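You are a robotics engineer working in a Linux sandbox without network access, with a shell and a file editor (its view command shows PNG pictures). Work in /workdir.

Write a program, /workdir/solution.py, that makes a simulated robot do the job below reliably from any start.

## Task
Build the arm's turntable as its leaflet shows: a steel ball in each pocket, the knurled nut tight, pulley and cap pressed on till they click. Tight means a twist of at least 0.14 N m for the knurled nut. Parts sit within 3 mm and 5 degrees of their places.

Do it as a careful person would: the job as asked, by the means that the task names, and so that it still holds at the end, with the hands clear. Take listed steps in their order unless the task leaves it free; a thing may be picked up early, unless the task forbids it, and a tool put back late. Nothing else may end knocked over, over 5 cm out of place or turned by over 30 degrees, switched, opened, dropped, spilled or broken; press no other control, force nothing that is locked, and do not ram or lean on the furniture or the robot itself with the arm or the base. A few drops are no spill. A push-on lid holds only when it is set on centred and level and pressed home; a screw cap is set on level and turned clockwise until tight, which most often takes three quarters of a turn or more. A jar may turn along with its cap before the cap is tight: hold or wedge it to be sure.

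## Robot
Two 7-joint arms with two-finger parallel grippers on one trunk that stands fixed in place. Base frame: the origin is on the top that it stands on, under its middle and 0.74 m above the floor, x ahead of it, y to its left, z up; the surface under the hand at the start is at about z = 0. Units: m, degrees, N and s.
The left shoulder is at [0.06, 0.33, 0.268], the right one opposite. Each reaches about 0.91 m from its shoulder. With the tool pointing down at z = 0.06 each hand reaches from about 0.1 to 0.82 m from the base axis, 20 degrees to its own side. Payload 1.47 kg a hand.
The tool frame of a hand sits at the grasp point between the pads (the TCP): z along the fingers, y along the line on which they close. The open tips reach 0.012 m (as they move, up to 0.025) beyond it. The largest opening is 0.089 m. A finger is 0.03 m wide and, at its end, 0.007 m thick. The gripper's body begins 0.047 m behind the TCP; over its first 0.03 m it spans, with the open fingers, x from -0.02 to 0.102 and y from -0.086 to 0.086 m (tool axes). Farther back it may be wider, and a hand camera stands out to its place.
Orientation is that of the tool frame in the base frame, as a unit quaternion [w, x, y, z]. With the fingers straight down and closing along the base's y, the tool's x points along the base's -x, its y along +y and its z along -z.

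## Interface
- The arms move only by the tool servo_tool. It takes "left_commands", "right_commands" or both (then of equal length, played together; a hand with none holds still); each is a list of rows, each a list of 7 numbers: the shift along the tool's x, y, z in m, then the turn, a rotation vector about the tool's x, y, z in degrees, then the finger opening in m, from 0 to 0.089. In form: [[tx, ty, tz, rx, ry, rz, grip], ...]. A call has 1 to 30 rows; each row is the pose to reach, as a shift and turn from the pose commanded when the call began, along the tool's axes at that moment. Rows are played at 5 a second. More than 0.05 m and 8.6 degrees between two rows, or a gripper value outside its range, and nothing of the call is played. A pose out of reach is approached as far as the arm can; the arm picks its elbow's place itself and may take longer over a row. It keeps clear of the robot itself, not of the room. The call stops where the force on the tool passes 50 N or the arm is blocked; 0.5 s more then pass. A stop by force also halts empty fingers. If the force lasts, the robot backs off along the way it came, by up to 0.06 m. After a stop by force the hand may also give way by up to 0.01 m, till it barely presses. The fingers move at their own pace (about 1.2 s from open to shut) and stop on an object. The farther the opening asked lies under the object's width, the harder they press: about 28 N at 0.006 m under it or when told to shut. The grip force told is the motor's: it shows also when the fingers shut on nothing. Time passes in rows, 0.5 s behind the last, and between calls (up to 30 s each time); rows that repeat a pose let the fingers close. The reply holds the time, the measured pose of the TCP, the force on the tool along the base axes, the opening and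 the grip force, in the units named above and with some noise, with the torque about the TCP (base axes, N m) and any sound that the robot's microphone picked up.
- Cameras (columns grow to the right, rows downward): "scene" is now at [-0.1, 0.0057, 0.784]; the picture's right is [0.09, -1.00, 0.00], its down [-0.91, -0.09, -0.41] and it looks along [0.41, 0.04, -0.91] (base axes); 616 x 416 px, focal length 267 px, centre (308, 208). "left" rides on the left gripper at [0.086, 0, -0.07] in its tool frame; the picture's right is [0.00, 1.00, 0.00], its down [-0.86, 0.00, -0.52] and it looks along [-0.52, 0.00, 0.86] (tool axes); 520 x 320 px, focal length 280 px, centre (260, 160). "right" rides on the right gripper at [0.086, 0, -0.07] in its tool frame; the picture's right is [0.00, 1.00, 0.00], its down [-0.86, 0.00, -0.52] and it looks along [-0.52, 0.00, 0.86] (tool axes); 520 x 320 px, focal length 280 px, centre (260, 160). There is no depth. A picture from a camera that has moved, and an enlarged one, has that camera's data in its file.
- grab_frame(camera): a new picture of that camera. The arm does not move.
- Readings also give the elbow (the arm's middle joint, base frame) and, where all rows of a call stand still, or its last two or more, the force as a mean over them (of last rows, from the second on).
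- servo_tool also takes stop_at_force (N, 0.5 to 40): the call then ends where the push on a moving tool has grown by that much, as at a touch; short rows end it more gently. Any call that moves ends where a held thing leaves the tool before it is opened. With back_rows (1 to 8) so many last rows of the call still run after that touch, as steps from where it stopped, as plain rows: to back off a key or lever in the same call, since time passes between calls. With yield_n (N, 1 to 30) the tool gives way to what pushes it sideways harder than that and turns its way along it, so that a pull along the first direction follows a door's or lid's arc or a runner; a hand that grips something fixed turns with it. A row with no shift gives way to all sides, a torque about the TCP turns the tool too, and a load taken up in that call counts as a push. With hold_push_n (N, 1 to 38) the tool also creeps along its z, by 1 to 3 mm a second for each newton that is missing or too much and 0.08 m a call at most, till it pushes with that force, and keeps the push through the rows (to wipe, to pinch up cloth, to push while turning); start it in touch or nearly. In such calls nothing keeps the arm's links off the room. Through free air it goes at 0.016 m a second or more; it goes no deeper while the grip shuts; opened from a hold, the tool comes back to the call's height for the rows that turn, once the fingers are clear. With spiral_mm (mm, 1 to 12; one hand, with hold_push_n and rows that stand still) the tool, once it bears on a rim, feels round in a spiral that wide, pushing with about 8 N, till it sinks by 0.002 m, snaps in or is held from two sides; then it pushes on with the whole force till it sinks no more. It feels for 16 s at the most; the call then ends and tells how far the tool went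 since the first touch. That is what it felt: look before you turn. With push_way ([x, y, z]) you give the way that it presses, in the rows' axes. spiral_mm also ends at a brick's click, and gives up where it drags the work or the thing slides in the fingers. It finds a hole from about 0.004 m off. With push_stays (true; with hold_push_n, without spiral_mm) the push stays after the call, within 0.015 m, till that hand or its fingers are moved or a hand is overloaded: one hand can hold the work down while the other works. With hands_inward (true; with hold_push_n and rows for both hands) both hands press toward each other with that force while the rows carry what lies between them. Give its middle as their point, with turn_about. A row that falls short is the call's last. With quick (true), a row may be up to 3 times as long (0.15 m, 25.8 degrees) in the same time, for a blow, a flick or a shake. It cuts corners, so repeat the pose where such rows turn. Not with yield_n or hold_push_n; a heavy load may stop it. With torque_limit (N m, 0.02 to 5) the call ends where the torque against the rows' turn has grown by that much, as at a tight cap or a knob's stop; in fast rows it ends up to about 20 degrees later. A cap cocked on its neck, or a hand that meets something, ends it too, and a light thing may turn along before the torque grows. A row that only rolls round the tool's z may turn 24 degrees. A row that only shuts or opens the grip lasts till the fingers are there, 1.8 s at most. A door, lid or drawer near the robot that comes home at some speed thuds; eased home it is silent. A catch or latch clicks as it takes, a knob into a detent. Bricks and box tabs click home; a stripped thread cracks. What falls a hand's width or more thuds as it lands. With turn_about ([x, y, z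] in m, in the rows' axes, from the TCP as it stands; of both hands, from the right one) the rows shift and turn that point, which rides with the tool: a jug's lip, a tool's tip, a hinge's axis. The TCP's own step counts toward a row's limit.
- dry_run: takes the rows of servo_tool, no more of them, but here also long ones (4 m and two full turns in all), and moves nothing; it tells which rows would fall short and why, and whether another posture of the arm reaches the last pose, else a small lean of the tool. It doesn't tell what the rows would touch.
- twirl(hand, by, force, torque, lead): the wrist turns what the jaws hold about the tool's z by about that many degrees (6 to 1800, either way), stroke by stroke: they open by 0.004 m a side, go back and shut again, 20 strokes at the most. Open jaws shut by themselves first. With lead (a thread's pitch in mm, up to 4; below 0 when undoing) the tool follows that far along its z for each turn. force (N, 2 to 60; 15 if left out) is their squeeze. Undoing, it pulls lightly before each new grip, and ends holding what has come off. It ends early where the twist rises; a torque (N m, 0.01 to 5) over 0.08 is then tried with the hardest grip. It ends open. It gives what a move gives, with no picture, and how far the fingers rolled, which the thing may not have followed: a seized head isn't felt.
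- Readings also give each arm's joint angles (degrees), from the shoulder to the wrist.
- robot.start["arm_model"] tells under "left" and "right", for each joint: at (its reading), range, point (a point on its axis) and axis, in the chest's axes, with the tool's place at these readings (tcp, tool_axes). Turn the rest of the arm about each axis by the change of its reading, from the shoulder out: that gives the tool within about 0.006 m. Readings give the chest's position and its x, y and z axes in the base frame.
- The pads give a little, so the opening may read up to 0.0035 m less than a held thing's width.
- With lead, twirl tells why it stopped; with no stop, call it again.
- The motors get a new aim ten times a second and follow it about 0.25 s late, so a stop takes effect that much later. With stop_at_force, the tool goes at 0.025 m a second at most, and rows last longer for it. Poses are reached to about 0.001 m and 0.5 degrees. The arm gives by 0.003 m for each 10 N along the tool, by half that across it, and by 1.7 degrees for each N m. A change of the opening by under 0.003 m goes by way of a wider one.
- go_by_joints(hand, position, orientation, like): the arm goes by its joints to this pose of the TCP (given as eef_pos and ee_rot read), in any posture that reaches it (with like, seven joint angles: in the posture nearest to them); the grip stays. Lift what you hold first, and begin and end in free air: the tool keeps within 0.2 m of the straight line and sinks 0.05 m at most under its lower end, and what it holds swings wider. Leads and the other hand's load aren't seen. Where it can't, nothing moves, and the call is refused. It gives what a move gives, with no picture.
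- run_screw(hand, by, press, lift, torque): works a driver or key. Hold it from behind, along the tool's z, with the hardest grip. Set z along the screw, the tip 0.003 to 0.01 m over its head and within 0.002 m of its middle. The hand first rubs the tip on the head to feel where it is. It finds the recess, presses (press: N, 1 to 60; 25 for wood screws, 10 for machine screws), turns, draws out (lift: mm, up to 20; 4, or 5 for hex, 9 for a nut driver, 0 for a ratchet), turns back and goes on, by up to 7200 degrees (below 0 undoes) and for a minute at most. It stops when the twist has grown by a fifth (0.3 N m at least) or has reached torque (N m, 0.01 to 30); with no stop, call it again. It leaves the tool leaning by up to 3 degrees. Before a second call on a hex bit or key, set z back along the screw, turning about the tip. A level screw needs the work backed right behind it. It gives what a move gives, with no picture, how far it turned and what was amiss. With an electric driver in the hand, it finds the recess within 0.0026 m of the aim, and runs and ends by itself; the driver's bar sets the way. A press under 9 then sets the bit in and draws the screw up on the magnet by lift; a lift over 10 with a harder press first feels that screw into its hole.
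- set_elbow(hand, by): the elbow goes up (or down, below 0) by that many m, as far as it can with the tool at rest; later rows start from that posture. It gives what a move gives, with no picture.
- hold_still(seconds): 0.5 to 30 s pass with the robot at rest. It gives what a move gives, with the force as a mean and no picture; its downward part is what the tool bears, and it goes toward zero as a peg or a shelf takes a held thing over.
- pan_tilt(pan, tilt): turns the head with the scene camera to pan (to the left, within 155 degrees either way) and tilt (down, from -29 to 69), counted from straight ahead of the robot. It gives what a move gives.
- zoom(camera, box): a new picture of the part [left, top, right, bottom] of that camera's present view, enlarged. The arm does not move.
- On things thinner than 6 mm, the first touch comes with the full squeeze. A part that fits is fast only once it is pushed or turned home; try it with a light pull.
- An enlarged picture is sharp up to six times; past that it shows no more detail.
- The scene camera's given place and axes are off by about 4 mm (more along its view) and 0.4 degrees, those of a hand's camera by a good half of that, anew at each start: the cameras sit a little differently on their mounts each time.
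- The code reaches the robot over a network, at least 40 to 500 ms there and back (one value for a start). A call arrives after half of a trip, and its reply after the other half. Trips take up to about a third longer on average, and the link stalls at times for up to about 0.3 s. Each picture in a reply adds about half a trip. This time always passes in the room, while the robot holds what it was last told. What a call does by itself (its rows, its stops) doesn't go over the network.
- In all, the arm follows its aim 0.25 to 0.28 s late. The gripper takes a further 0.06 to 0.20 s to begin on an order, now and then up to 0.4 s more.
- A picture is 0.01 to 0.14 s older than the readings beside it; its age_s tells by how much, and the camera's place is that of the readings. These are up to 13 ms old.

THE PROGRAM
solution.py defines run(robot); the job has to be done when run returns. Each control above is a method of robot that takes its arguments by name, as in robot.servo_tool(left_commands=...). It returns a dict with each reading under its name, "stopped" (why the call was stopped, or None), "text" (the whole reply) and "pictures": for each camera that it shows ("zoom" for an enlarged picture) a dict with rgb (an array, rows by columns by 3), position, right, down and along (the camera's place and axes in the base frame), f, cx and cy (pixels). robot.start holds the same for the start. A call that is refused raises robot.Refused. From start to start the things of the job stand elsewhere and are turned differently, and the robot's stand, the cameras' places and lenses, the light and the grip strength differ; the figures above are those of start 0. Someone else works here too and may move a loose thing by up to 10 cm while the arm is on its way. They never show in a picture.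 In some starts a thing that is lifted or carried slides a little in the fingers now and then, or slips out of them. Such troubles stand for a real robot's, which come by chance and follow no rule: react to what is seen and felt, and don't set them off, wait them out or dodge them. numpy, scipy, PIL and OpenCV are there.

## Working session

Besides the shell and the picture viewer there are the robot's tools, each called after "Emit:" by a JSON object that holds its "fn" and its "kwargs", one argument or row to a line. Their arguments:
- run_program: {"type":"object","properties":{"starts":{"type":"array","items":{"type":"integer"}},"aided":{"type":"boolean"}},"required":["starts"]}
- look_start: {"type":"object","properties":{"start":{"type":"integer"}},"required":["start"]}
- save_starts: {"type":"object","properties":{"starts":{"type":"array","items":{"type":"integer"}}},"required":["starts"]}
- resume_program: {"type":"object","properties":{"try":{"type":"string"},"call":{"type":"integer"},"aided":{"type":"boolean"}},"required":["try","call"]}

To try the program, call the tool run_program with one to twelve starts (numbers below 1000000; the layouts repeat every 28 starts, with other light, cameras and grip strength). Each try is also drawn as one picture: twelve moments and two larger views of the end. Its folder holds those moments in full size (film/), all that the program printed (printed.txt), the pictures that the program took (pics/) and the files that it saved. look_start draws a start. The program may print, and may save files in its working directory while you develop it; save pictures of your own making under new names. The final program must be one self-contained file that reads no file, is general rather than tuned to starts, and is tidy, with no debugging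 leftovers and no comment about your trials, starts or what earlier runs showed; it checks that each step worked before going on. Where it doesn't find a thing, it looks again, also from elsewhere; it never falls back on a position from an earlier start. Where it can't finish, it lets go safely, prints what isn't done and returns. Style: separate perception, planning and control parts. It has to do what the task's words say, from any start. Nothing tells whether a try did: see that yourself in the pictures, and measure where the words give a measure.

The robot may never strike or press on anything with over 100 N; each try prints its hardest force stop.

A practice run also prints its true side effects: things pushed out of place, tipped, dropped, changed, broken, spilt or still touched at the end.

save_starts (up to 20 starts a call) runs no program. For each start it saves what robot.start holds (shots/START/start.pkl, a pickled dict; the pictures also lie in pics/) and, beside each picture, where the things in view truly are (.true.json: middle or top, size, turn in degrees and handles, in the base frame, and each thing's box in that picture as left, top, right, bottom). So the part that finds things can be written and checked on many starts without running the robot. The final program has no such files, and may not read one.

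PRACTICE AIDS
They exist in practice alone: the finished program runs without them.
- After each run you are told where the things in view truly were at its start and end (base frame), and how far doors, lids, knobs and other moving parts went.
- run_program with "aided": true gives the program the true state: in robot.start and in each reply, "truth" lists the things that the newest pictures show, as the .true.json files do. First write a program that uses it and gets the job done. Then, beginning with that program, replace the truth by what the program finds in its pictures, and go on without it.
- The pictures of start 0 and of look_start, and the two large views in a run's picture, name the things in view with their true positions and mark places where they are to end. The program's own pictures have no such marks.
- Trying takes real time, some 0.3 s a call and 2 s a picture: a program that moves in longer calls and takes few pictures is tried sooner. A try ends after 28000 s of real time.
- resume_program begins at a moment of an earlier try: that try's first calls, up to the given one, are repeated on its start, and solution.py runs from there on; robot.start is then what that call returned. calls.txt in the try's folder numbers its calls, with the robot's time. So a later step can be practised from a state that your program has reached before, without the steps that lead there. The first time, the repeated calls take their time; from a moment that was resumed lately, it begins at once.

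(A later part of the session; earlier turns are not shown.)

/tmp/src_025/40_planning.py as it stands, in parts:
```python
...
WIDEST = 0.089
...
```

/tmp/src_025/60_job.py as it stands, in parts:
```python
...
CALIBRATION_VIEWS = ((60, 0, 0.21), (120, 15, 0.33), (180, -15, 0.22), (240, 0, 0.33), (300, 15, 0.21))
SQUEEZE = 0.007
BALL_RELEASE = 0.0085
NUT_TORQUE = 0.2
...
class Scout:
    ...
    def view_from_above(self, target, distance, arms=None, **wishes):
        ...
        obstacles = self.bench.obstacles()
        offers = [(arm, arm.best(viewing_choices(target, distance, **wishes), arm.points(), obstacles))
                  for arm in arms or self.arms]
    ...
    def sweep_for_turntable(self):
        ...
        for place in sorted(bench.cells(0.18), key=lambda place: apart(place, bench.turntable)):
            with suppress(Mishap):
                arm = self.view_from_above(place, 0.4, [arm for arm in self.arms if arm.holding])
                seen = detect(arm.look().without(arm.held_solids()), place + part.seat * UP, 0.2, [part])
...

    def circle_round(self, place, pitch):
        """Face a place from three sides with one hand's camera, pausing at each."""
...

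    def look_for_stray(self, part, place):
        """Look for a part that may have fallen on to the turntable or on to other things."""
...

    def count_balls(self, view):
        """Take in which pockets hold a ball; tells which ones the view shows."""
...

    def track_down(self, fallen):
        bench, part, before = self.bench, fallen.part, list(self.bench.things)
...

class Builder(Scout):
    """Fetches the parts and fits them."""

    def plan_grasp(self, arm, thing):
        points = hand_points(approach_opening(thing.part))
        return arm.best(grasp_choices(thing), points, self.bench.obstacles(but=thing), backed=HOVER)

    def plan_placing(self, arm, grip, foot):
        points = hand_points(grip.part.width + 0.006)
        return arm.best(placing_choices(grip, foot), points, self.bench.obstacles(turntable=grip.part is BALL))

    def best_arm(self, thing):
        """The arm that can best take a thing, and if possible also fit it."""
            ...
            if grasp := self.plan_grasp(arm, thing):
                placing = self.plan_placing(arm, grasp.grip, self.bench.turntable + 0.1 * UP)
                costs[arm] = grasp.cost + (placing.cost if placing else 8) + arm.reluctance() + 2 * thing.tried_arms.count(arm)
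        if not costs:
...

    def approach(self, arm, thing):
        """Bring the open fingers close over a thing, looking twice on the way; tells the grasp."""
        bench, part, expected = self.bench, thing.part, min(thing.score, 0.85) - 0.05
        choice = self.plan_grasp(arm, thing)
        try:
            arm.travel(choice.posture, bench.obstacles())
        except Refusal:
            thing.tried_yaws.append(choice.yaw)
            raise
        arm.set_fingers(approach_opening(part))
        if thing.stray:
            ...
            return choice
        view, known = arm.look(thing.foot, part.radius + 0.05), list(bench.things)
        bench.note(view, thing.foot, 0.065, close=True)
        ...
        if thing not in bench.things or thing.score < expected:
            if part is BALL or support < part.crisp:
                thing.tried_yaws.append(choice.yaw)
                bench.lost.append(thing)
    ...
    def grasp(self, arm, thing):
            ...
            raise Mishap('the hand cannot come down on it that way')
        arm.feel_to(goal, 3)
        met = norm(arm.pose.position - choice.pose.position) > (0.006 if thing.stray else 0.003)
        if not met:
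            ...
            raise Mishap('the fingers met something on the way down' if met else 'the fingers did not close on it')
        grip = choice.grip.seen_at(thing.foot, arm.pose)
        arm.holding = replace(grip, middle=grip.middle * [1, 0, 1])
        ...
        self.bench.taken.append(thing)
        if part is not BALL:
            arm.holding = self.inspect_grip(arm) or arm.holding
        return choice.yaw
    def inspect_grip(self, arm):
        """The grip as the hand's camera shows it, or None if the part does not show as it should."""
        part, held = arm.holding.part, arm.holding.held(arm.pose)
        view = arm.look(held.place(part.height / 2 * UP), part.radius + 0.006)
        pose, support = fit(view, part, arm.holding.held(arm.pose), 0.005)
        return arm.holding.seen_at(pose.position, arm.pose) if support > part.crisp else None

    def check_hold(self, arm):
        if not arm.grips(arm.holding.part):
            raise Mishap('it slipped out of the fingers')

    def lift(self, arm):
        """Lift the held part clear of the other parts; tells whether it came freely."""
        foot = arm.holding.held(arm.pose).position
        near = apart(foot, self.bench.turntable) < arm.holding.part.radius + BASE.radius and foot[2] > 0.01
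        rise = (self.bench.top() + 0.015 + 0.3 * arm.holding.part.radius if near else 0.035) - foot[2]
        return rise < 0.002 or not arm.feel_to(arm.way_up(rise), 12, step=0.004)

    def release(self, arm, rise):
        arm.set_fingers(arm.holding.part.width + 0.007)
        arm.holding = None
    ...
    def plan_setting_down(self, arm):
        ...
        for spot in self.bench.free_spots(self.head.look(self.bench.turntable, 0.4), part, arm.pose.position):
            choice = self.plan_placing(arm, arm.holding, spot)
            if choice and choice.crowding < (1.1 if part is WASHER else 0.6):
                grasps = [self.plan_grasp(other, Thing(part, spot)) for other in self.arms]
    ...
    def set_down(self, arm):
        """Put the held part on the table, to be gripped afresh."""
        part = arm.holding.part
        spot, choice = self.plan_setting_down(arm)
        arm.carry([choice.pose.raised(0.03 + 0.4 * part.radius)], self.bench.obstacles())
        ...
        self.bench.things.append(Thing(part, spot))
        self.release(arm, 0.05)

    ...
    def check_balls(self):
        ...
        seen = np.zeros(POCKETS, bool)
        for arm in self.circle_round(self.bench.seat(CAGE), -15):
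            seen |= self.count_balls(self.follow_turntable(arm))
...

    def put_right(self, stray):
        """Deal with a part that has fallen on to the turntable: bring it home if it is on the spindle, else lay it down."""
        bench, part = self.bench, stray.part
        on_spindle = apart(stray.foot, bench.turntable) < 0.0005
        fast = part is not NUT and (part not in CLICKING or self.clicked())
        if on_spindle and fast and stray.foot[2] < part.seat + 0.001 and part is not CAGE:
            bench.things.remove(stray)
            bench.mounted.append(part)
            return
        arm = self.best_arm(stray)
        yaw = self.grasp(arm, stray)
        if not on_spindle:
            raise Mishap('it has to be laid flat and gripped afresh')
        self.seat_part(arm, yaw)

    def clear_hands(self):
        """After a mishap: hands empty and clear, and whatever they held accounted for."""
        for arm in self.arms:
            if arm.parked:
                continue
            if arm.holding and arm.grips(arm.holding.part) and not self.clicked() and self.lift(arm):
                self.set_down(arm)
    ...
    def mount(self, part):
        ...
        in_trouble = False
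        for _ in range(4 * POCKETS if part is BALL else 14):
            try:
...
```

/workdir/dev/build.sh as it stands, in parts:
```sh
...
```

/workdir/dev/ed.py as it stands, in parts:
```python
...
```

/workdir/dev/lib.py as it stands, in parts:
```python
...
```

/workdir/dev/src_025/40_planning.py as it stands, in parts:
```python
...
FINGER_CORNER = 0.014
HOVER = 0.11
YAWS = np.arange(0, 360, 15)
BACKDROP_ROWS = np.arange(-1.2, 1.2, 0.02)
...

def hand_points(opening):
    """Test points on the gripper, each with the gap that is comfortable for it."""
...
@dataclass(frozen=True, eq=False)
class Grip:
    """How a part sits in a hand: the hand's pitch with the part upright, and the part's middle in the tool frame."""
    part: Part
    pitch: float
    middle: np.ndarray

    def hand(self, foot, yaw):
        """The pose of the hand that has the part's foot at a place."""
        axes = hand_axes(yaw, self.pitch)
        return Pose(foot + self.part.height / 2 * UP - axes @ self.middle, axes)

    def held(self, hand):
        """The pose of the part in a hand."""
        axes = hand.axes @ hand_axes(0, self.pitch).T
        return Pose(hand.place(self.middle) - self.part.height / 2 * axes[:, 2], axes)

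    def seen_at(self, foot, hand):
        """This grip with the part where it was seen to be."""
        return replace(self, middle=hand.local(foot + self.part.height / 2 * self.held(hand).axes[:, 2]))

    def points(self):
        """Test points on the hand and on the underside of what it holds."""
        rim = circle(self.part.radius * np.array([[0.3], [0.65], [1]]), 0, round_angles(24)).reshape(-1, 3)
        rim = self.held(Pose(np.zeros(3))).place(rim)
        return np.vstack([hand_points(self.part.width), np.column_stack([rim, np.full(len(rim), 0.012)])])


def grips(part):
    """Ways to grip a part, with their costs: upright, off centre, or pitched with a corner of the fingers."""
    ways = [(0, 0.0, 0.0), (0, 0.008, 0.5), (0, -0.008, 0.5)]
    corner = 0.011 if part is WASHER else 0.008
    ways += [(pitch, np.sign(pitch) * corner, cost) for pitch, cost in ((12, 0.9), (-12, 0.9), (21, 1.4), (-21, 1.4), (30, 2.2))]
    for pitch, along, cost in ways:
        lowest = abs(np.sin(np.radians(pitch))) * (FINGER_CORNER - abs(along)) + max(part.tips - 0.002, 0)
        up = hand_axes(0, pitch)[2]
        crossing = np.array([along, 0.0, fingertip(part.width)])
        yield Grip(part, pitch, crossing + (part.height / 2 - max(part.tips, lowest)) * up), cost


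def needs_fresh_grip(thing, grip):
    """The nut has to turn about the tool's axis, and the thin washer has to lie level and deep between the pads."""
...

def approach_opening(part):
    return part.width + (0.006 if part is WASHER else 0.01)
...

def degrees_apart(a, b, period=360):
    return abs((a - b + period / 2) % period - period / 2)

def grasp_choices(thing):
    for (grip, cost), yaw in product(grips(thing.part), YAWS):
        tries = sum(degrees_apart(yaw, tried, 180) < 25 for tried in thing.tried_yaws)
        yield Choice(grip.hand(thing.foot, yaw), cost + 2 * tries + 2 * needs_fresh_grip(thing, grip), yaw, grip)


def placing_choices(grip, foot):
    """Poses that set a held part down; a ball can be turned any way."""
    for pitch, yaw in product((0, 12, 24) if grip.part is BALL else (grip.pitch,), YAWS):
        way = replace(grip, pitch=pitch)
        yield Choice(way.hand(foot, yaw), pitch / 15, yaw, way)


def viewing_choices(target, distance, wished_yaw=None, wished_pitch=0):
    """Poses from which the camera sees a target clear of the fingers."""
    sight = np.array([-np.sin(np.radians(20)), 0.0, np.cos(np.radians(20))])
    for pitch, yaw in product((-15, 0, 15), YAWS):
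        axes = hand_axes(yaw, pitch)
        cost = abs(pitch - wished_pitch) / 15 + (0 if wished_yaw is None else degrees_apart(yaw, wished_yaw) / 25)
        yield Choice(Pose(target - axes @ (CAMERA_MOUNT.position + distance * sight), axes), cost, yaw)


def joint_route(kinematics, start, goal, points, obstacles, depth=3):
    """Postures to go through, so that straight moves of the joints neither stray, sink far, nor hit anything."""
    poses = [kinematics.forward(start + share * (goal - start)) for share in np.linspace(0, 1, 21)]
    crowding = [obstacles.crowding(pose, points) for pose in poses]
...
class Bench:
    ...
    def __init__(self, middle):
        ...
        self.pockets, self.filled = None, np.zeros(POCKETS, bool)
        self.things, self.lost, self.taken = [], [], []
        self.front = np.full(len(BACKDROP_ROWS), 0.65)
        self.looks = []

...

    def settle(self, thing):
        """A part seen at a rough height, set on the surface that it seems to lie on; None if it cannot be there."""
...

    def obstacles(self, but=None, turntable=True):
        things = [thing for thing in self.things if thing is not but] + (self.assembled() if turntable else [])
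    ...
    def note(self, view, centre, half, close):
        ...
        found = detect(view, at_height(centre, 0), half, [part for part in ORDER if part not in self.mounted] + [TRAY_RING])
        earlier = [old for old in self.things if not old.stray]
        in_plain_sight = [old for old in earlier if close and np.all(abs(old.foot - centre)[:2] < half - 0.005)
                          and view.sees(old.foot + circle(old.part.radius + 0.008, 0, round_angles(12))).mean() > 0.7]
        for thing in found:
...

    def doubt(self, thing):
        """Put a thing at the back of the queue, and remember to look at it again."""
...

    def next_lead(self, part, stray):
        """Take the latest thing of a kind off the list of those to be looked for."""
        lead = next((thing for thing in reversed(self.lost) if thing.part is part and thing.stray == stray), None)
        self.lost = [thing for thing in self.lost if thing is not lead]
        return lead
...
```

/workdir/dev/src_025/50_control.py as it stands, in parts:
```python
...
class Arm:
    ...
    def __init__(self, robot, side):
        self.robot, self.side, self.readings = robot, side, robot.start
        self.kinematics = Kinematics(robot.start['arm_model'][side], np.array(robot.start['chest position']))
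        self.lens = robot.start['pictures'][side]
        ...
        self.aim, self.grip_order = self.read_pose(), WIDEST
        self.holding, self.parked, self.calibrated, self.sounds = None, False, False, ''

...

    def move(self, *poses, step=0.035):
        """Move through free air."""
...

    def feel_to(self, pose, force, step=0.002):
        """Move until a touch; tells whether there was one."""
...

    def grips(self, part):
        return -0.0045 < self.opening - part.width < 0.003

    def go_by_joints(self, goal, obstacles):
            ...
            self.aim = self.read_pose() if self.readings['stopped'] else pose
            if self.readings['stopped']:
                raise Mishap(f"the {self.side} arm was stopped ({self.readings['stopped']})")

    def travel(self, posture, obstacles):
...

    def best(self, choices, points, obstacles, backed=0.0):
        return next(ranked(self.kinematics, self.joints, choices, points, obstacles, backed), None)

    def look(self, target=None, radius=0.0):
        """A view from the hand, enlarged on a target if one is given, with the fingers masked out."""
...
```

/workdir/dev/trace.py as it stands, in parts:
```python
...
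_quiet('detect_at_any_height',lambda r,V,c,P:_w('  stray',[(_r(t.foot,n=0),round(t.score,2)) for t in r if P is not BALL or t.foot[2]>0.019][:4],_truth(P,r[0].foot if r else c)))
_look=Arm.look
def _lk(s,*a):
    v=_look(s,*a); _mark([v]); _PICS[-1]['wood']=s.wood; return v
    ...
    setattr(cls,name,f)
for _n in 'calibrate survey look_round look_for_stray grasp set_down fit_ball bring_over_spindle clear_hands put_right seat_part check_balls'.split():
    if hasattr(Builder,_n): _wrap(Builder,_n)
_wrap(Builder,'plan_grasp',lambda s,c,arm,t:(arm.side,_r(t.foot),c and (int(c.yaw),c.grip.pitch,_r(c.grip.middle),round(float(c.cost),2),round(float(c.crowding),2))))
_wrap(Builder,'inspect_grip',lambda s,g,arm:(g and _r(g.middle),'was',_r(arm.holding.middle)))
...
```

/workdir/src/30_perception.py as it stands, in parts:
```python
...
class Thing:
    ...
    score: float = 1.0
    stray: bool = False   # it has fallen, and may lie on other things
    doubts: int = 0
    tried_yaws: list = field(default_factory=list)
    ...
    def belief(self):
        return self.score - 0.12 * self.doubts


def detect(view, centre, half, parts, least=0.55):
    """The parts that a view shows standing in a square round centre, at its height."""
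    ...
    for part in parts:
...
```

```bash
cd /workdir; cat > dev/e_rec.py <<'E'
from ed import *
# ---- perception
between(V,"    stray: bool = False","    doubts: int = 0",'''    axis: np.ndarray = field(default_factory=UP.copy)
    stray: bool = False      # it has fallen, and does not stand upright on the table
    examined: bool = False   # it is known how it lies
''')
sub(V,'''        return self.score - 0.12 * self.doubts
''','''        return self.score - 0.12 * self.doubts

    @property
    def middle(self):
        return self.foot + self.part.height / 2 * self.axis
''')
# ---- planning
sub(N,"def hand_points(opening):","@lru_cache(maxsize=32)\ndef hand_points(opening):")
sub(N,"HOVER = 0.11\n","HOVER, STANDOFF = 0.11, 0.04\nPITCH_RANGE = (-55, 30)   # within which the gripper's body clears the table\n")
between(N,"class Grip:","def grips(part):",'''class Grip:
    """How a part sits in a hand: the hand's pitch for setting it down, and the part's middle in the tool frame."""
    part: Part
    pitch: float
    middle: np.ndarray
    lean: np.ndarray = field(default_factory=UP.copy)   # the part's axis at that pitch, with the hand at yaw 0
    endwise: bool = False                               # the pads bear on its ends

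    @property
    def width(self):
        return self.part.height if self.endwise else self.part.width

    def hand(self, foot, yaw):
        """The pose of the hand that has the part resting on a place."""
        axes = hand_axes(yaw, self.pitch)
        return Pose(foot + self.part.depth(self.lean) * UP - axes @ self.middle, axes)

    def held(self, hand):
        """The pose of the part in a hand."""
        axes = hand.axes @ hand_axes(0, self.pitch).T @ tilting_to(self.lean)
        return Pose(hand.place(self.middle) - self.part.height / 2 * axes[:, 2], axes)

    def seen_at(self, foot, hand):
        """This grip with the part where it was seen to be."""
        return replace(self, middle=hand.local(foot + self.part.height / 2 * self.held(hand).axes[:, 2]))

    def points(self):
        """Test points on the hand and on what it holds."""
        radii, heights = self.part.body[0, :, None, None] * [[[0.3], [0.65], [1], [1]], [[0], [0], [0], [1]]]
        rims = self.held(Pose(np.zeros(3))).place(circle(radii, heights, round_angles(24)).reshape(-1, 3))
        return np.vstack([hand_points(self.width), np.column_stack([rims, np.full(len(rims), 0.012)])])


def middle_in_hand(width, pitch, along, below):
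    """A part's middle in the tool frame, if the line of the fingertips passes so far below it, that far off centre."""
    return np.array([along, 0.0, fingertip(width)]) + below * hand_axes(0, pitch)[2]


def corner_drop(pitch, along):
    """How much lower a corner of the fingertips is than a point on their line."""
    return abs(np.sin(np.radians(pitch))) * (FINGER_CORNER - np.sign(pitch) * along)


''')
between(N,"        lowest = abs(np.sin(np.radians(pitch))) * (FINGER_CORNER - abs(along))","def needs_fresh_grip",'''        tips = max(part.tips, corner_drop(pitch, along) + max(part.tips - 0.002, 0))
        yield Grip(part, pitch, middle_in_hand(part.width, pitch, along, part.height / 2 - tips)), cost


def plain_grasps(thing):
    """Hand pose, cost, yaw and grip of each way to take a thing that is more or less upright."""
    frame = Pose(thing.foot, tilting_to(thing.axis))
    for (grip, cost), yaw in product(grips(thing.part), YAWS):
        yield frame @ grip.hand(np.zeros(3), yaw), cost, yaw, grip


def righting_grasps(thing):
    """The same for a thing on its side or upside down: to pitch it until it tips the right way, or just to move it."""
    part, tilt, depth = thing.part, tilt_of(thing.axis), thing.part.depth(thing.axis)
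    turn = min(tilt - 35, 70)
    yaws = YAWS if tilt > 179 else np.degrees(np.arctan2(*thing.axis[1::-1])) + 90 * np.arange(4)
    for yaw, pitch, change, along, tips in product(yaws, (-45, -30, -15, 0, 15, 30), (-turn, turn, 0),
                                                   (0, 0.008, -0.008), (0.003, 0.007)):
        axes, endwise = hand_axes(yaw, pitch), change == 0
        lean = hand_axes(0, pitch + change) @ axes.T @ thing.axis
        below = min(depth - max(tips, corner_drop(pitch, along) + 0.002), 0.008)
        grip = Grip(part, pitch + change, None, lean, endwise)
        grip = replace(grip, middle=middle_in_hand(grip.width, pitch, along, below))
        serves = abs(lean[1]) > 0.95 if endwise else tilt_of(lean) < tilt - turn + 1
        if serves and below > 0 and PITCH_RANGE[0] - 1 < grip.pitch < PITCH_RANGE[1] + 1:
            if grip.hand(np.zeros(3), 0).place(hand_points(grip.width)[:, :3])[:, 2].min() > -0.004:
                cost = 5 * endwise + abs(pitch) / 20 + 60 * abs(along) + ramp(below, 0.005, 0)
                yield Pose(thing.middle - axes @ grip.middle, axes), cost, yaw, grip


''')
between(N,"def approach_opening(part):","def degrees_apart",'''def approach_opening(grip):
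    return grip.width + (0.006 if grip.part is WASHER else 0.01)


@dataclass
class Choice:
    """A pose of a hand that is on offer, its test points, and what the planner found out about it."""
    pose: Pose
    points: np.ndarray
    cost: float
    yaw: float = 0.0
    grip: Grip = None
    crowding: float = None
    posture: np.ndarray = None


def best_choice(kinematics, joints, choices, obstacles, approached=False):
    """The best choice in reach by room and posture, or None. If it is approached, the posture is for hovering."""
    queue = sorted((choice.cost, number, choice) for number, choice in enumerate(choices))
    while queue:
        _, number, choice = heappop(queue)
        if choice.posture is not None:
            return choice
        if choice.crowding is None:
            choice.crowding = obstacles.crowding(choice.pose, choice.points)
            choice.cost += 3 * choice.crowding ** 2 + 6 * (choice.crowding > 1)
        elif approached and any(obstacles.crowding(choice.pose.backed(by), choice.points) > 0.8 for by in (STANDOFF, HOVER)):
            continue
        else:
            choice.posture, effort = kinematics.posture(choice.pose, joints)
            if approached and effort < np.inf:
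                choice.posture, effort_behind = kinematics.posture(choice.pose.backed(HOVER), joints)
                effort = max(effort, effort_behind)
            choice.cost += effort
        if choice.cost < 30:
            heappush(queue, (choice.cost, number, choice))
    return None


''')
between(N,"def grasp_choices(thing):","def joint_route",'''def grasp_choices(thing):
    """Grasps for a thing, dearer where the like has been tried before or a fresh grip has to follow."""
    for pose, cost, yaw, grip in righting_grasps(thing) if tilt_of(thing.axis) > 50 else plain_grasps(thing):
        tries = sum(degrees_apart(yaw, tried, 180) < 25 for tried in thing.tried_yaws)
        cost += 2 * tries + 2 * (needs_fresh_grip(thing, grip) and not thing.stray)
        yield Choice(pose, hand_points(approach_opening(grip)), cost, yaw, grip)


def placing_choices(grip, foot):
    """Poses that set a held part down; a ball can be turned any way."""
    for pitch, yaw in product((0, 12, 24) if grip.part is BALL else (grip.pitch,), YAWS):
        way = replace(grip, pitch=pitch)
        yield Choice(way.hand(foot, yaw), hand_points(grip.width + 0.006), pitch / 15, yaw, way)


def viewing_choices(target, distance, points, wished_yaw=None, wished_pitch=0):
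    """Poses from which the camera sees a target clear of the fingers."""
    sight = np.array([-np.sin(np.radians(20)), 0.0, np.cos(np.radians(20))])
    for pitch, yaw in product((-15, 0, 15), YAWS):
        axes = hand_axes(yaw, pitch)
        cost = abs(pitch - wished_pitch) / 15 + (0 if wished_yaw is None else degrees_apart(yaw, wished_yaw) / 25)
        yield Choice(Pose(target - axes @ (CAMERA_MOUNT.position + distance * sight), axes), points, cost, yaw)


''')
sub(N,"        self.things, self.lost, self.taken = [], [], []\n","        self.things, self.lost, self.taken = [], [], []\n        self.upset = set()   # the parts that may no longer stand upright\n")
between(N,"    def settle(self, thing):","    def obstacles(self, but",'''    def supports(self, part):
        """The cylinders that a part may lie on."""
        others = self.assembled() + [other for other in self.things
                                     if other.belief > 0.8 and not other.stray and (other.part is not part or part is BALL)]
        return np.array([cylinder for other in others for cylinder in part_cylinders(other.part, other.foot)
                         if part.radius < 0.02 or cylinder[2] > 0.06])

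    def settle(self, thing):
        """An upright thing seen at a rough height, set on the surface that it seems to lie on."""
        solid, foot = self.supports(thing.part), thing.foot
        tops = np.append(0.0, solid[apart(solid, foot) < solid[:, 2] + thing.part.radius, 3])
        nearest = tops[abs(tops - foot[2]).argmin()]
        height = nearest if abs(nearest - foot[2]) < (0.004 if len(tops) > 1 else 0.009) else foot[2]
        return replace(thing, foot=at_height(foot, height), stray=bool(height > 0))

    def may_be_stray_ball(self, thing):
        """Whether a ball can lie there, other than in a pocket."""
        return (cylinder_gap(thing.middle, self.supports(BALL)) > 0.005 and thing.foot[2] < 0.035
                and apart(thing.foot, self.turntable) > 0.028
                and min(apart(thing.foot, self.pocket(index)) for index in range(POCKETS)) > 0.009)

    def recognise(self, views, part, place, half):
        """The best match for a part that lies anyhow in a square round a place, or None."""
        if apart(place, self.turntable) < half and (height := height_on_spindle(views, part, self.turntable)):
            return Thing(part, at_height(self.turntable, height), stray=True)

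        def match(near):
            level = np.array([-np.inf, -np.inf, near[2] + min(part.radius, 0.02)])
            overhanging = [np.maximum(solid, level) for solid in self.fixed_solids() if solid[:, 2].max() > level[2]]
            unhidden = [view.without(overhanging) for view in views]
            centre, axis, score = locate(unhidden, part, near)
            return centre, top_end(unhidden, part, centre, axis), score

        matches = [match(near) for _, near in lumps(views, part, place, half, np.arange(0.002, 0.12, 0.006))[:5]]
        if not matches:
            return None
        centre, axis, score = match(max(matches, key=lambda found: found[2])[0])
        axis = UP * np.sign(axis[2]) if abs(axis[2]) > 0.993 else axis
        thing = Thing(part, centre - part.body[0, 1] / 2 * axis, score, axis, stray=True)
        return self.settle(thing) if axis[2] == 1 else thing

    def adopt(self, found):
        """Take a thing that has been looked over for the only one of its kind."""
        same = [thing for thing in self.things if thing.part is found.part and apart(thing.foot, found.foot) < 0.01]
        found = replace(found, score=1.0, examined=True, tried_yaws=[yaw for thing in same for yaw in thing.tried_yaws],
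                        tried_arms=[arm for thing in same for arm in thing.tried_arms])
        self.things = [thing for thing in self.things if thing.part is not found.part] + [found]
        return found

''')
sub(N,'''        earlier = [old for old in self.things if not old.stray]
''','''        earlier = [old for old in self.things if not old.stray]
        found += self.unexplained_lumps(view, centre, half, found + earlier)
''')
sub(N,'''    def doubt(self, thing):''','''    def unexplained_lumps(self, view, centre, half, known):
        """What a view shows in the colour of a part that may have tumbled, where nothing better is known."""
        found = [Thing(part, at_height(point, 0), 0.55 + 0.34 * float(ramp(score, 0.1, 0.35)))
                 for part in self.upset - {BALL, *self.mounted}
                 for score, point in lumps([view], part, centre, half, [part.height / 2])
                 if 0 < point[0] < np.interp(point[1], BACKDROP_ROWS, self.front)]
        return [lump for lump in found if all(apart(lump.foot, other.foot) > other.part.radius + 0.005 for other in known
                                              if other.score > lump.score and other.part is not TRAY_RING)]

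    def doubt(self, thing):''')
between(N,"    def next_lead(self, part, stray):","        self.lost = [thing for thing in self.lost if thing is not lead]",'''    def next_lead(self, part, only_strays=False):
        """Take the latest thing of a kind off the list of those to be looked for."""
        lead = next((thing for thing in reversed(self.lost) if thing.part is part and thing.stray >= only_strays), None)
''')
# ---- control
sub(C,"self.holding, self.parked, self.calibrated, self.sounds = None, False, False, ''","self.holding, self.parked, self.calibrated, self.sounds, self.knocks = None, False, False, '', 0")
between(C,"    def move(self, *poses","    def feel_to",'''    def check_stop(self):
        """After a move through what should be free air: Mishap if it was stopped, Stuck if that keeps happening."""
        if reason := self.readings['stopped']:
            self.knocks += 'left the tool' not in reason
            if self.knocks > 2:
                raise Stuck(f'the {self.side} arm keeps meeting something')
            raise Mishap(f'the {self.side} arm was {reason}')

    def move(self, *poses, step=0.035):
        """Move through free air."""
        for _ in range(2):
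            aims = self.rows(poses, step)
            if self.play(aims + aims[-1:]):
                return
            self.check_stop()
            if norm(self.pose.position - poses[-1].position) > 0.02:
                break
            poses = poses[-1:]
        raise Mishap(f'the {self.side} hand did not get there')

''')
sub(C,'''    def grips(self, part):
        return -0.0045 < self.opening - part.width < 0.003''','''    def has(self, grip):
        """Whether the fingers stand as they would with that grip."""
        return -0.0045 < self.opening - grip.width < 0.003''')
sub(C,'''            if self.readings['stopped']:
                raise Mishap(f"the {self.side} arm was stopped ({self.readings['stopped']})")
''','''            self.check_stop()
''')
between(C,"    def best(self, choices","    def look(self, target=None",'''    def best(self, choices, obstacles, approached=False):
        return best_choice(self.kinematics, self.joints, choices, obstacles, approached)

''')
# ---- job
sub(J,"SQUEEZE = 0.007\n","ALL_ROUND = ((60, 15), (120, 0), (180, 15), (240, 0), (300, 15))   # turn and pitch of each view\nNEAR, WIDE = 0.04, 0.09   # how far round a place a fallen part is looked for\nSQUEEZE = 0.007\n")
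sub(J,"arm.best(viewing_choices(target, distance, **wishes), arm.points(), obstacles))","arm.best(viewing_choices(target, distance, arm.points(), **wishes), obstacles))")
between(J,"    def circle_round(self, place, pitch):","            with suppress(Mishap):\n                self.view_from_above(place, 0.24",'''    def circle_round(self, place, sides):
        """Face a place from several sides with one hand's camera, pausing at each."""
        arm = min(self.arms, key=lambda arm: apart(arm.kinematics.shoulder, place) + 0.2 * arm.reluctance())
        for turn, pitch in sides:
''')
between(J,"    def look_for_stray(self, part, place):","    def count_balls",'''    def look_over(self, part, place, half=NEAR):
        """Look from all round for a part that may lie anyhow near a place; tells the thing, or None."""
        views = [arm.look(place, half + part.radius) for arm in self.circle_round(place, ALL_ROUND)]
        found = self.bench.recognise(views, part, place, half) if len(views) > 2 else None
        if found and half > NEAR and 0.5 < found.score and apart(found.foot, self.bench.turntable) > 0:
            return self.look_over(part, found.middle)
        return self.bench.adopt(found) if found and found.score > 0.68 else None

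    def look_for_stray(self, part, place):
        """Look for a part that may have fallen on to the turntable or on to other things; tells whether it is there."""
        bench, middle, views = self.bench, at_height(place, 0.03), []
        if part is not BALL:
            return bool(self.look_over(part, middle, WIDE))
        tried = [yaw for thing in bench.things if thing.stray for yaw in thing.tried_yaws]
        bench.things = [thing for thing in bench.things if not thing.stray]
        for arm in self.circle_round(middle, product((180, 60, 300), [0])):
            if apart(place, bench.turntable) < 0.01:
                self.count_balls(self.follow_turntable(arm))
            views.append(arm.look(middle, WIDE + 2 * part.radius))
        found = list(filter(bench.may_be_stray_ball, detect_at_any_height(views, middle, part))) if len(views) > 1 else []
        bench.things += [replace(bench.settle(thing), score=1.0, tried_yaws=tried) for thing in found[:1]]
        return bool(found)

''')
between(J,"    def track_down(self, fallen):","class Builder",'''    def likeliest(self, part, least, known=()):
        """The best candidate for a part other than known ones, or None; it is looked over if it may have tumbled."""
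        bench = self.bench
        upset = part in bench.upset and part is not BALL
        for thing in bench.candidates(part, least - 0.15 * upset):
            if thing in known:
                continue
            if upset and not thing.examined:
                if found := self.look_over(part, thing.middle):
                    return found
                if thing.stray:
                    bench.things.remove(thing)
                    bench.lost.append(thing)
                if thing.stray or thing.belief < 0.9:
                    thing.doubts += 2
                    continue
            return thing
        return None

    def track_down(self, fallen):
        """Look for a part where it fell: on the table, on the turntable, on other things."""
        bench, part, before = self.bench, fallen.part, list(self.bench.things)
        self.look_round(fallen.foot)
        found, distance = self.likeliest(part, 0.9, before), apart(fallen.foot, bench.turntable)
        if distance < 0.11 + part.radius and (part is BALL or not found):
            found = self.look_for_stray(part, bench.turntable) or found
        if distance > 0.08 and not found:
            self.look_for_stray(part, fallen.foot)

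    def search(self, part):
        """Look ever wider for a part, pausing between looks: where it was lost, from the head, then all over."""
        bench = self.bench
        while fallen := bench.next_lead(part, only_strays=True):
            self.track_down(fallen)
        yield
        for yaw in (None, 90, 270):
            while lead := bench.next_lead(part):
                yield self.track_down(lead) if lead.stray else self.look_round(lead.foot, yaw)
            yield self.survey()
            for doubtful in bench.candidates(part, 0.0)[:3]:
                yield self.look_round(doubtful.foot, yaw)
            for _ in range(8):
                yield self.look_round(bench.least_seen(), yaw)
            if part in bench.upset:
                yield self.look_for_stray(part, bench.turntable)
            bench.upset.add(part)

    def find(self, part):
        """A thing of that kind, with more doubt allowed the longer the search goes on; None if no more is needed."""
        for looks, _ in enumerate(self.search(part)):
            if part is BALL and self.bench.filled.all():
                return None
            if thing := self.likeliest(part, 0.9 - 0.01 * looks):
                return thing
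        raise Stuck(f'no {part.name} is to be seen')


''')
between(J,"    def plan_grasp(self, arm, thing):","    def best_arm",'''    def plan_grasp(self, arm, thing):
        return arm.best(grasp_choices(thing), self.bench.obstacles(but=thing), approached=True)

    def plan_placing(self, arm, grip, foot):
        return arm.best(placing_choices(grip, foot), self.bench.obstacles(turntable=apart(foot, self.bench.turntable) > 0))

''')
sub(J,'''                placing = self.plan_placing(arm, grasp.grip, self.bench.turntable + 0.1 * UP)
''','''                placing = self.plan_placing(arm, grasp.grip, thing.foot if thing.stray else self.bench.turntable + 0.1 * UP)
''')
between(J,"    def approach(self, arm, thing):","        view, known = arm.look(thing.foot",'''    def stand_off(self, arm, thing):
        """Bring the open fingers close over a thing, if they have room round it; tells the grasp."""
        choice = self.plan_grasp(arm, thing)
        if choice is None or choice.crowding > min(1.1 + 0.2 * len(thing.tried_arms), 1.9):
            raise Mishap('the fingers have no room round it')
        if arm.pose.turn_to(choice.pose) > 3:
            arm.travel(choice.posture, self.bench.obstacles())
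        arm.move(choice.pose.backed(STANDOFF))
        return choice

    def approach(self, arm, thing):
        """Bring the open fingers close over a thing, looking twice on the way; tells the grasp."""
        bench, part, expected = self.bench, thing.part, min(thing.score, 0.85) - 0.05
        choice = self.plan_grasp(arm, thing)
        try:
            arm.travel(choice.posture, bench.obstacles())
        except Mishap:
            thing.tried_yaws.append(choice.yaw)
            raise
        arm.set_fingers(approach_opening(choice.grip))
        if thing.stray:
            return self.stand_off(arm, thing)
''')
sub(J,"            if part is BALL or support < part.crisp:\n","            if support < max(part.crisp, 0.5) or (part is BALL and tray):\n")
sub(J,'''            choice = self.plan_grasp(arm, thing)
            if choice is None or choice.crowding > 1.1 + 0.2 * len(thing.tried_arms):
                raise Mishap('the fingers have no room round it')
            if arm.pose.turn_to(choice.pose) > 3:
                arm.travel(choice.posture, bench.obstacles())
            arm.move(choice.pose.backed(0.04))
''','''            choice = self.stand_off(arm, thing)
''')
between(J,"        arm.feel_to(goal, 3)\n        met = norm(","        grip = choice.grip.seen_at(thing.foot",'''        self.bench.upset.add(part)
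        thing.examined = False
        met = arm.feel_to(goal, 3) and norm(arm.pose.position - choice.pose.position) > (0.006 if thing.stray else 0.003)
        if not met:
            arm.set_fingers(choice.grip.width - SQUEEZE)
        if met or not arm.has(choice.grip):
            if thing.stray and part is BALL:
                self.bench.doubt(thing)
            raise Mishap('the fingers met something on the way down' if met else 'the fingers did not close on it')
''')
sub(J,"        if part is not BALL:\n            arm.holding = self.inspect_grip","        if part is not BALL and thing.axis[2] == 1:\n            arm.holding = self.inspect_grip")
sub(J,"        if not arm.grips(arm.holding.part):\n","        if not arm.has(arm.holding):\n")
sub(J,"arm.holding and arm.grips(arm.holding.part) and","arm.holding and arm.has(arm.holding) and")
between(J,"        foot = arm.holding.held(arm.pose).position\n        near =","        return rise < 0.002 or",'''        part, held = arm.holding.part, arm.holding.held(arm.pose)
        lowest = arm.pose.place(arm.holding.middle)[2] - part.depth(held.axes[:, 2])
        near = apart(held.position, self.bench.turntable) < part.radius + BASE.radius and held.position[2] > 0.01
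        rise = (self.bench.top() + 0.015 + 0.3 * part.radius if near else 0.035) - lowest
''')
sub(J,"arm.set_fingers(arm.holding.part.width + 0.007)","arm.set_fingers(arm.holding.width + 0.007)")
sub(J,'''            choice = self.plan_placing(arm, arm.holding, spot)
            if choice and choice.crowding < (1.1 if part is WASHER else 0.6):''','''            choice = self.plan_placing(arm, arm.holding, spot + 0.004 * UP)
            if choice and choice.crowding < 0.6:''')
between(J,"        part = arm.holding.part\n        spot, choice = self.plan_setting_down(arm)","        self.release(arm, 0.05)",'''        part, leaning = arm.holding.part, arm.holding.lean[2] < 1
        spot, choice = self.plan_setting_down(arm)
        arm.carry([choice.pose.raised(0.026 + 0.4 * part.radius)], self.bench.obstacles())
        arm.feel_to(choice.pose.raised(-0.007), 3)
        self.check_hold(arm)
        self.bench.things.append(Thing(part, spot, stray=leaning, examined=not leaning))
''')
sub(J,"self.circle_round(self.bench.seat(CAGE), -15)","self.circle_round(self.bench.seat(CAGE), product((180, 60, 300), [-15]))")
between(J,"    def put_right(self, stray):","    def clear_hands",'''    def put_right(self, stray):
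        """Deal with a part that has fallen: bring it home if it is on the spindle, else lay it on the table."""
        bench, part = self.bench, stray.part
        on_spindle = apart(stray.foot, bench.turntable) < 0.0005
        fast = part is not NUT and (part not in CLICKING or self.clicked())
        if on_spindle and fast and stray.foot[2] < part.seat + 0.001 and part is not CAGE:
            bench.things.remove(stray)
            bench.mounted.append(part)
            return
        arm = self.best_arm(stray)
        yaw = self.grasp(arm, stray)
        if on_spindle:
            self.seat_part(arm, yaw)
        else:
            self.lift(arm)
            self.set_down(arm)

''')
sub(J,"4 * POCKETS if part is BALL else 14","4 * POCKETS if part is BALL else 16")
E
cd dev; python3 e_rec.py; cd ..; grep -n "lift(" src/60_job.py; grep -n "\.grips(\|ranked\|Thing(" src/*.py | cut -c1-150
```

```text
339:    def lift(self, arm):
507:            if not self.lift(arm):
530:            self.lift(arm)
538:            if arm.holding and arm.has(arm.holding) and not self.clicked() and self.lift(arm):
src/30_perception.py:178:        peaks += [Thing(part, overhead.points[i, j].copy(), float(score[i, j]))
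src/30_perception.py:201:        things.append(Thing(part, foot, float(scores[tuple(peak)])))
src/40_planning.py:395:        balls = [Thing(BALL, self.pocket(index)) for index in np.flatnonzero(self.filled)]
src/40_planning.py:396:        return [Thing(part, self.seat(part)) for part in self.mounted if part is not BALL] + balls
src/40_planning.py:425:            return Thing(part, at_height(self.turntable, height), stray=True)
src/40_planning.py:439:        thing = Thing(part, centre - part.body[0, 1] / 2 * axis, score, axis, stray=True)
src/40_planning.py:487:        found = [Thing(part, at_height(point, 0), 0.55 + 0.34 * float(ramp(score, 0.1, 0.35)))
src/60_job.py:358:                grasps = [self.plan_grasp(other, Thing(part, spot)) for other in self.arms]
src/60_job.py:373:        self.bench.things.append(Thing(part, spot, stray=leaning, examined=not leaning))
src/60_job.py:486:        bench.lost.append(Thing(part, bench.turntable, stray=True))
src/60_job.py:542:                self.bench.lost.append(Thing(arm.holding.part, arm.pose.position, stray=True))
```

```bash
cd /workdir; cat > dev/e_rec2.py <<'E'
from ed import *
sub(J,'''        else:
            self.lift(arm)
            self.set_down(arm)
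''','''        elif self.lift(arm):
            self.set_down(arm)
        else:
            raise Mishap('it did not come up with the hand')
''')
sub(N,"if other.score > lump.score and other.part is not TRAY_RING)]","if other.score > 0.895 and other.part is not TRAY_RING)]")
sub(N,"grip.hand(np.zeros(3), yaw), cost, yaw, grip","grip.hand(np.zeros(3), yaw), cost + 2 * needs_fresh_grip(thing, grip), yaw, grip")
sub(N,'''    """Grasps for a thing, dearer where the like has been tried before or a fresh grip has to follow."""''','''    """Grasps for a thing, dearer where the like has been tried before."""''')
sub(N,'''        cost += 2 * tries + 2 * (needs_fresh_grip(thing, grip) and not thing.stray)
        yield Choice(pose, hand_points(approach_opening(grip)), cost, yaw, grip)''','''        yield Choice(pose, hand_points(approach_opening(grip)), cost + 2 * tries, yaw, grip)''')
T='/workdir/dev/trace.py'
sub(T,"_look=Arm.look\n",'''_rec=Bench.recognise
def _rc(s,V,P,place,half):
    _mark(V); r=_rec(s,V,P,place,half); T=[t for p in _PICS[-len(V):] for t in p['truth'] if t['name']==_NAMES.get(P.name,P.name)]
    _PICS[-1]['rec']=dict(n=len(V),part=P.name,place=place,half=half,turntable=s.turntable,mounted=[q.name for q in s.mounted],found=r and (r.foot,r.axis,r.score))
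    _w('  RECOGNISE',P.name,len(V),'pics to',len(_PICS)-1,half,r and (_r(r.middle,n=0),'tilt',round(tilt_of(r.axis)),'score',round(r.score,2),'stray' if r.stray else ''),'TRUE',T and (_r(T[0]['centre'],n=0),T[0]['tilt'])); return r
Bench.recognise=_rc
_look=Arm.look
''')
sub(T,"look_for_stray grasp","look_for_stray look_over grasp")
sub(T,"(int(c.yaw),c.grip.pitch,","(int(c.yaw),round(float(c.grip.pitch)),round(tilt_of(c.grip.lean)),")
E
cd dev; python3 e_rec2.py; cd ..; cat > dev/tumble.py <<'E'


# ======== dev: drop parts on purpose and practise standing them up again
LISTS=[(CAP,CAGE,SPACER,NUT,PULLEY),(NUT,SPACER,CAP,CAGE,BEARING),(SPACER,CAP,PLATTER,NUT,WASHER)]
LIMIT=5
def _drop(b,part,rng):
    thing=b.find(part); arm=b.best_arm(thing); b.grasp(arm,thing); b.lift(arm); g=arm.holding; B=b.bench
    if part in (CAGE,PLATTER):
        yaw=yaw_and_pitch(arm.pose.axes)[0]; d=unit((arm.pose.position-B.turntable)*[1,1,0])
        arm.carry([g.hand(B.turntable+d*rng.uniform(0.02,0.1)+0.11*UP,yaw+k) for k in(0,30,-30,60,-60)],B.obstacles())
    else:
        spots=B.free_spots(b.head.look(B.turntable,0.4),part,arm.pose.position)
        p=-70 if part.height>0.009 else -30
        g2=replace(g,pitch=p,lean=hand_axes(0,p)@hand_axes(0,g.pitch).T@UP)
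        for spot in spots:
            c=b.plan_placing(arm,g2,spot+0.035*UP)
            if c and c.crowding<0.5 and c.cost<2: break
        arm.holding=g2; arm.carry([c.pose.raised(rng.uniform(0,0.02))],B.obstacles())
    arm.set_fingers(min(part.width+0.012,WIDEST))
def run(robot):
    b=Builder(robot); b.get_bearings(); B=b.bench; rng=np.random.default_rng(int(abs(B.turntable[0]*1e6+B.turntable[1]*1e7)))
    for part in LISTS[rng.integers(3)][:LIMIT]:
        try: _drop(b,part,rng); _w('DROP',part.name)
        except (Mishap,Stuck) as m: _w('PRINT drop failed',m)
        trouble=True; fool=part in (CAP,NUT) and rng.random()<0.5
        for k in range(7):
            try:
                if trouble: b.clear_hands()
                t=b.find(part); trouble=False
                if not t.stray or apart(t.foot,B.turntable)==0 and part is CAGE: print(part.name,'stands after',k,_truth(part,t.foot)); break
                if fool and 80<tilt_of(t.axis)<100: fool=False; t.foot=t.foot+part.height*t.axis; t.axis=-t.axis; _w('FOOL')
                if apart(t.foot,B.turntable)==0: t.foot=t.foot+[0.0006,0,0]
                b.put_right(t)
            except Mishap as m: print(part.name,m); trouble=True
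            except Stuck as m: print(part.name,'STUCK',m); break
        else: print(part.name,'GAVE UP')
        B.upset.discard(part)
    b.withdraw()
E
cat > dev/t_right.py <<'E'
from lib import *
S=pickle.load(open('/workdir/shots/0/start.pkl','rb'))
K=Kinematics(S['arm_model']['left'],np.array(S['chest position'])); q=np.radians(S['left_joint angles'])
B=Bench(np.array([0.25,0,0.])); B.mounted=[BASE]
for P,tilt in((SPACER,90),(CAP,90),(CAP,180),(NUT,90),(NUT,149),(PULLEY,90),(BEARING,90),(CAGE,26)):
    out=[]; t0=time.time()
    for az in range(0,360,45):
        a=np.array([np.sin(np.radians(tilt))*np.cos(np.radians(az)),np.sin(np.radians(tilt))*np.sin(np.radians(az)),np.cos(np.radians(tilt))])
        m=np.array([0.33,0.17,P.depth(a)]); t=Thing(P,m-P.height/2*a,1,a,stray=True)
        c=best_choice(K,q,grasp_choices(t),B.obstacles(),True)
        if not c: out.append(None); continue
        assert norm(c.grip.held(c.pose).axes[:,2]-a)<1e-6 and norm(c.grip.held(c.pose).position-t.foot)<1e-6
        p=best_choice(K,q,placing_choices(c.grip,np.array([0.33,0.17,0.004])),B.obstacles())
        out.append((round(yaw_and_pitch(c.pose.axes)[1]),round(c.grip.pitch),round(tilt_of(c.grip.lean)),round(c.cost,1),round(c.crowding,1),p and round(p.crowding,1)))
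    print(P.name,tilt,len(list(grasp_choices(t))),round((time.time()-t0)/8,2),c.grip.middle*1000,'\n  ',str(out).replace('np.float64','').replace(' ',''))
E
python3 dev/t_right.py
```

```text
spacer 90 73 0.53 [ 0.    0.   22.76] 
   [(0,-55,35,(1.2),0.0,0.0),(0,-55,35,(1.4),0.0,0.0),(0,-55,35,(1.6),0.0,0.0),(0,-55,35,(2.0),0.0,0.0),(0,-55,35,(0.8),0.0,0.0),(0,-55,35,(0.8),0.0,0.0),(0,-55,35,(0.8),0.0,0.0),(0,-55,35,(1.0),0.0,(0.2))]
encoder cap 90 73 0.48 [ 0.    0.   22.25] 
   [(0,-55,35,(1.1),0.0,(0.1)),(0,-55,35,(1.3),0.0,(0.1)),(0,-55,35,(1.5),0.0,(0.1)),(0,-55,35,(1.9),0.0,(0.1)),(0,-55,35,(0.7),0.0,(0.1)),(0,-55,35,(0.7),0.0,(0.1)),(0,-55,35,(0.7),0.0,(0.1)),(0,-55,35,(0.9),0.0,(0.1))]
encoder cap 180 144 2.19 [-0.36  0.   23.92] 
   [(15,-55,110,(1.9),0.0,0.0),(15,-55,110,(1.9),0.0,0.0),(15,-55,110,(1.9),0.0,0.0),(15,-55,110,(1.9),0.0,0.0),(15,-55,110,(1.9),0.0,0.0),(15,-55,110,(1.9),0.0,0.0),(15,-55,110,(1.9),0.0,0.0),(15,-55,110,(1.9),0.0,0.0)]
knurled nut 90 94 0.56 [ 0.    0.   16.68] 
   [(0,-55,35,(0.7),0.0,0.0),(0,-55,35,(0.9),0.0,0.0),(0,-55,35,(1.1),0.0,0.0),(0,-55,35,(1.5),0.0,0.0),(0,-55,35,(0.3),0.0,0.0),(0,-55,35,(0.3),0.0,0.0),(0,-55,35,(0.3),0.0,0.0),(0,-55,35,(0.5),0.0,0.0)]
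knurled nut 149 14 0.49 [-1.65  0.   18.52] 
   [(15,-55,79,(1.4),0.0,0.0),(15,-55,79,(2.0),0.0,0.0),(15,-55,79,(1.9),0.0,0.0),(15,-55,79,(2.8),0.0,0.0),(15,-55,79,(1.5),0.0,0.0),(15,-55,79,(1.2),0.0,0.0),(15,-55,79,(1.3),0.0,0.0),(15,-55,79,(1.3),0.0,0.0)]
pulley 90 102 0.74 [ 0.    0.   13.31] 
   [(0,-55,35,(0.7),0.0,0.0),(0,-55,35,(0.9),0.0,0.0),(0,-55,35,(1.1),0.0,0.0),(0,-55,35,(1.4),0.0,0.0),(0,-55,35,(0.3),0.0,0.0),(0,-55,35,(0.3),0.0,0.0),(0,-55,35,(0.3),0.0,0.0),(0,-55,35,(0.5),0.0,0.0)]
bearing 90 92 0.73 [ 0.    0.   16.82] 
   [(0,-55,35,(0.7),0.0,(0.3)),(0,-55,35,(0.9),0.0,(0.3)),(0,-55,35,(1.1),0.0,(0.3)),(0,-55,35,(1.5),0.0,(0.3)),(0,-55,35,(0.3),0.0,(0.3)),(0,-55,35,(0.3),0.0,(0.3)),(0,-55,35,(0.3),0.0,(0.3)),(0,-55,35,(0.5),0.0,(0.3))]
ball cage 26 192 1.76 [ 0.    0.   24.71] 
   [(-25,0,0,0.3,0.0,0.0),(-25,0,0,0.8,0.0,0.0),(-13,0,0,0.6,0.0,0.0),(-4,21,0,2.0,0.0,0.0),(7,-12,0,1.4,0.0,0.0),(-7,0,0,0.4,0.0,0.0),(-13,0,0,0.3,0.0,0.0),(-18,0,0,0.2,0.0,0.0)]
```

```bash
cd /workdir; dev/build.sh tumble trace
```

```text
2146 solution.py
```

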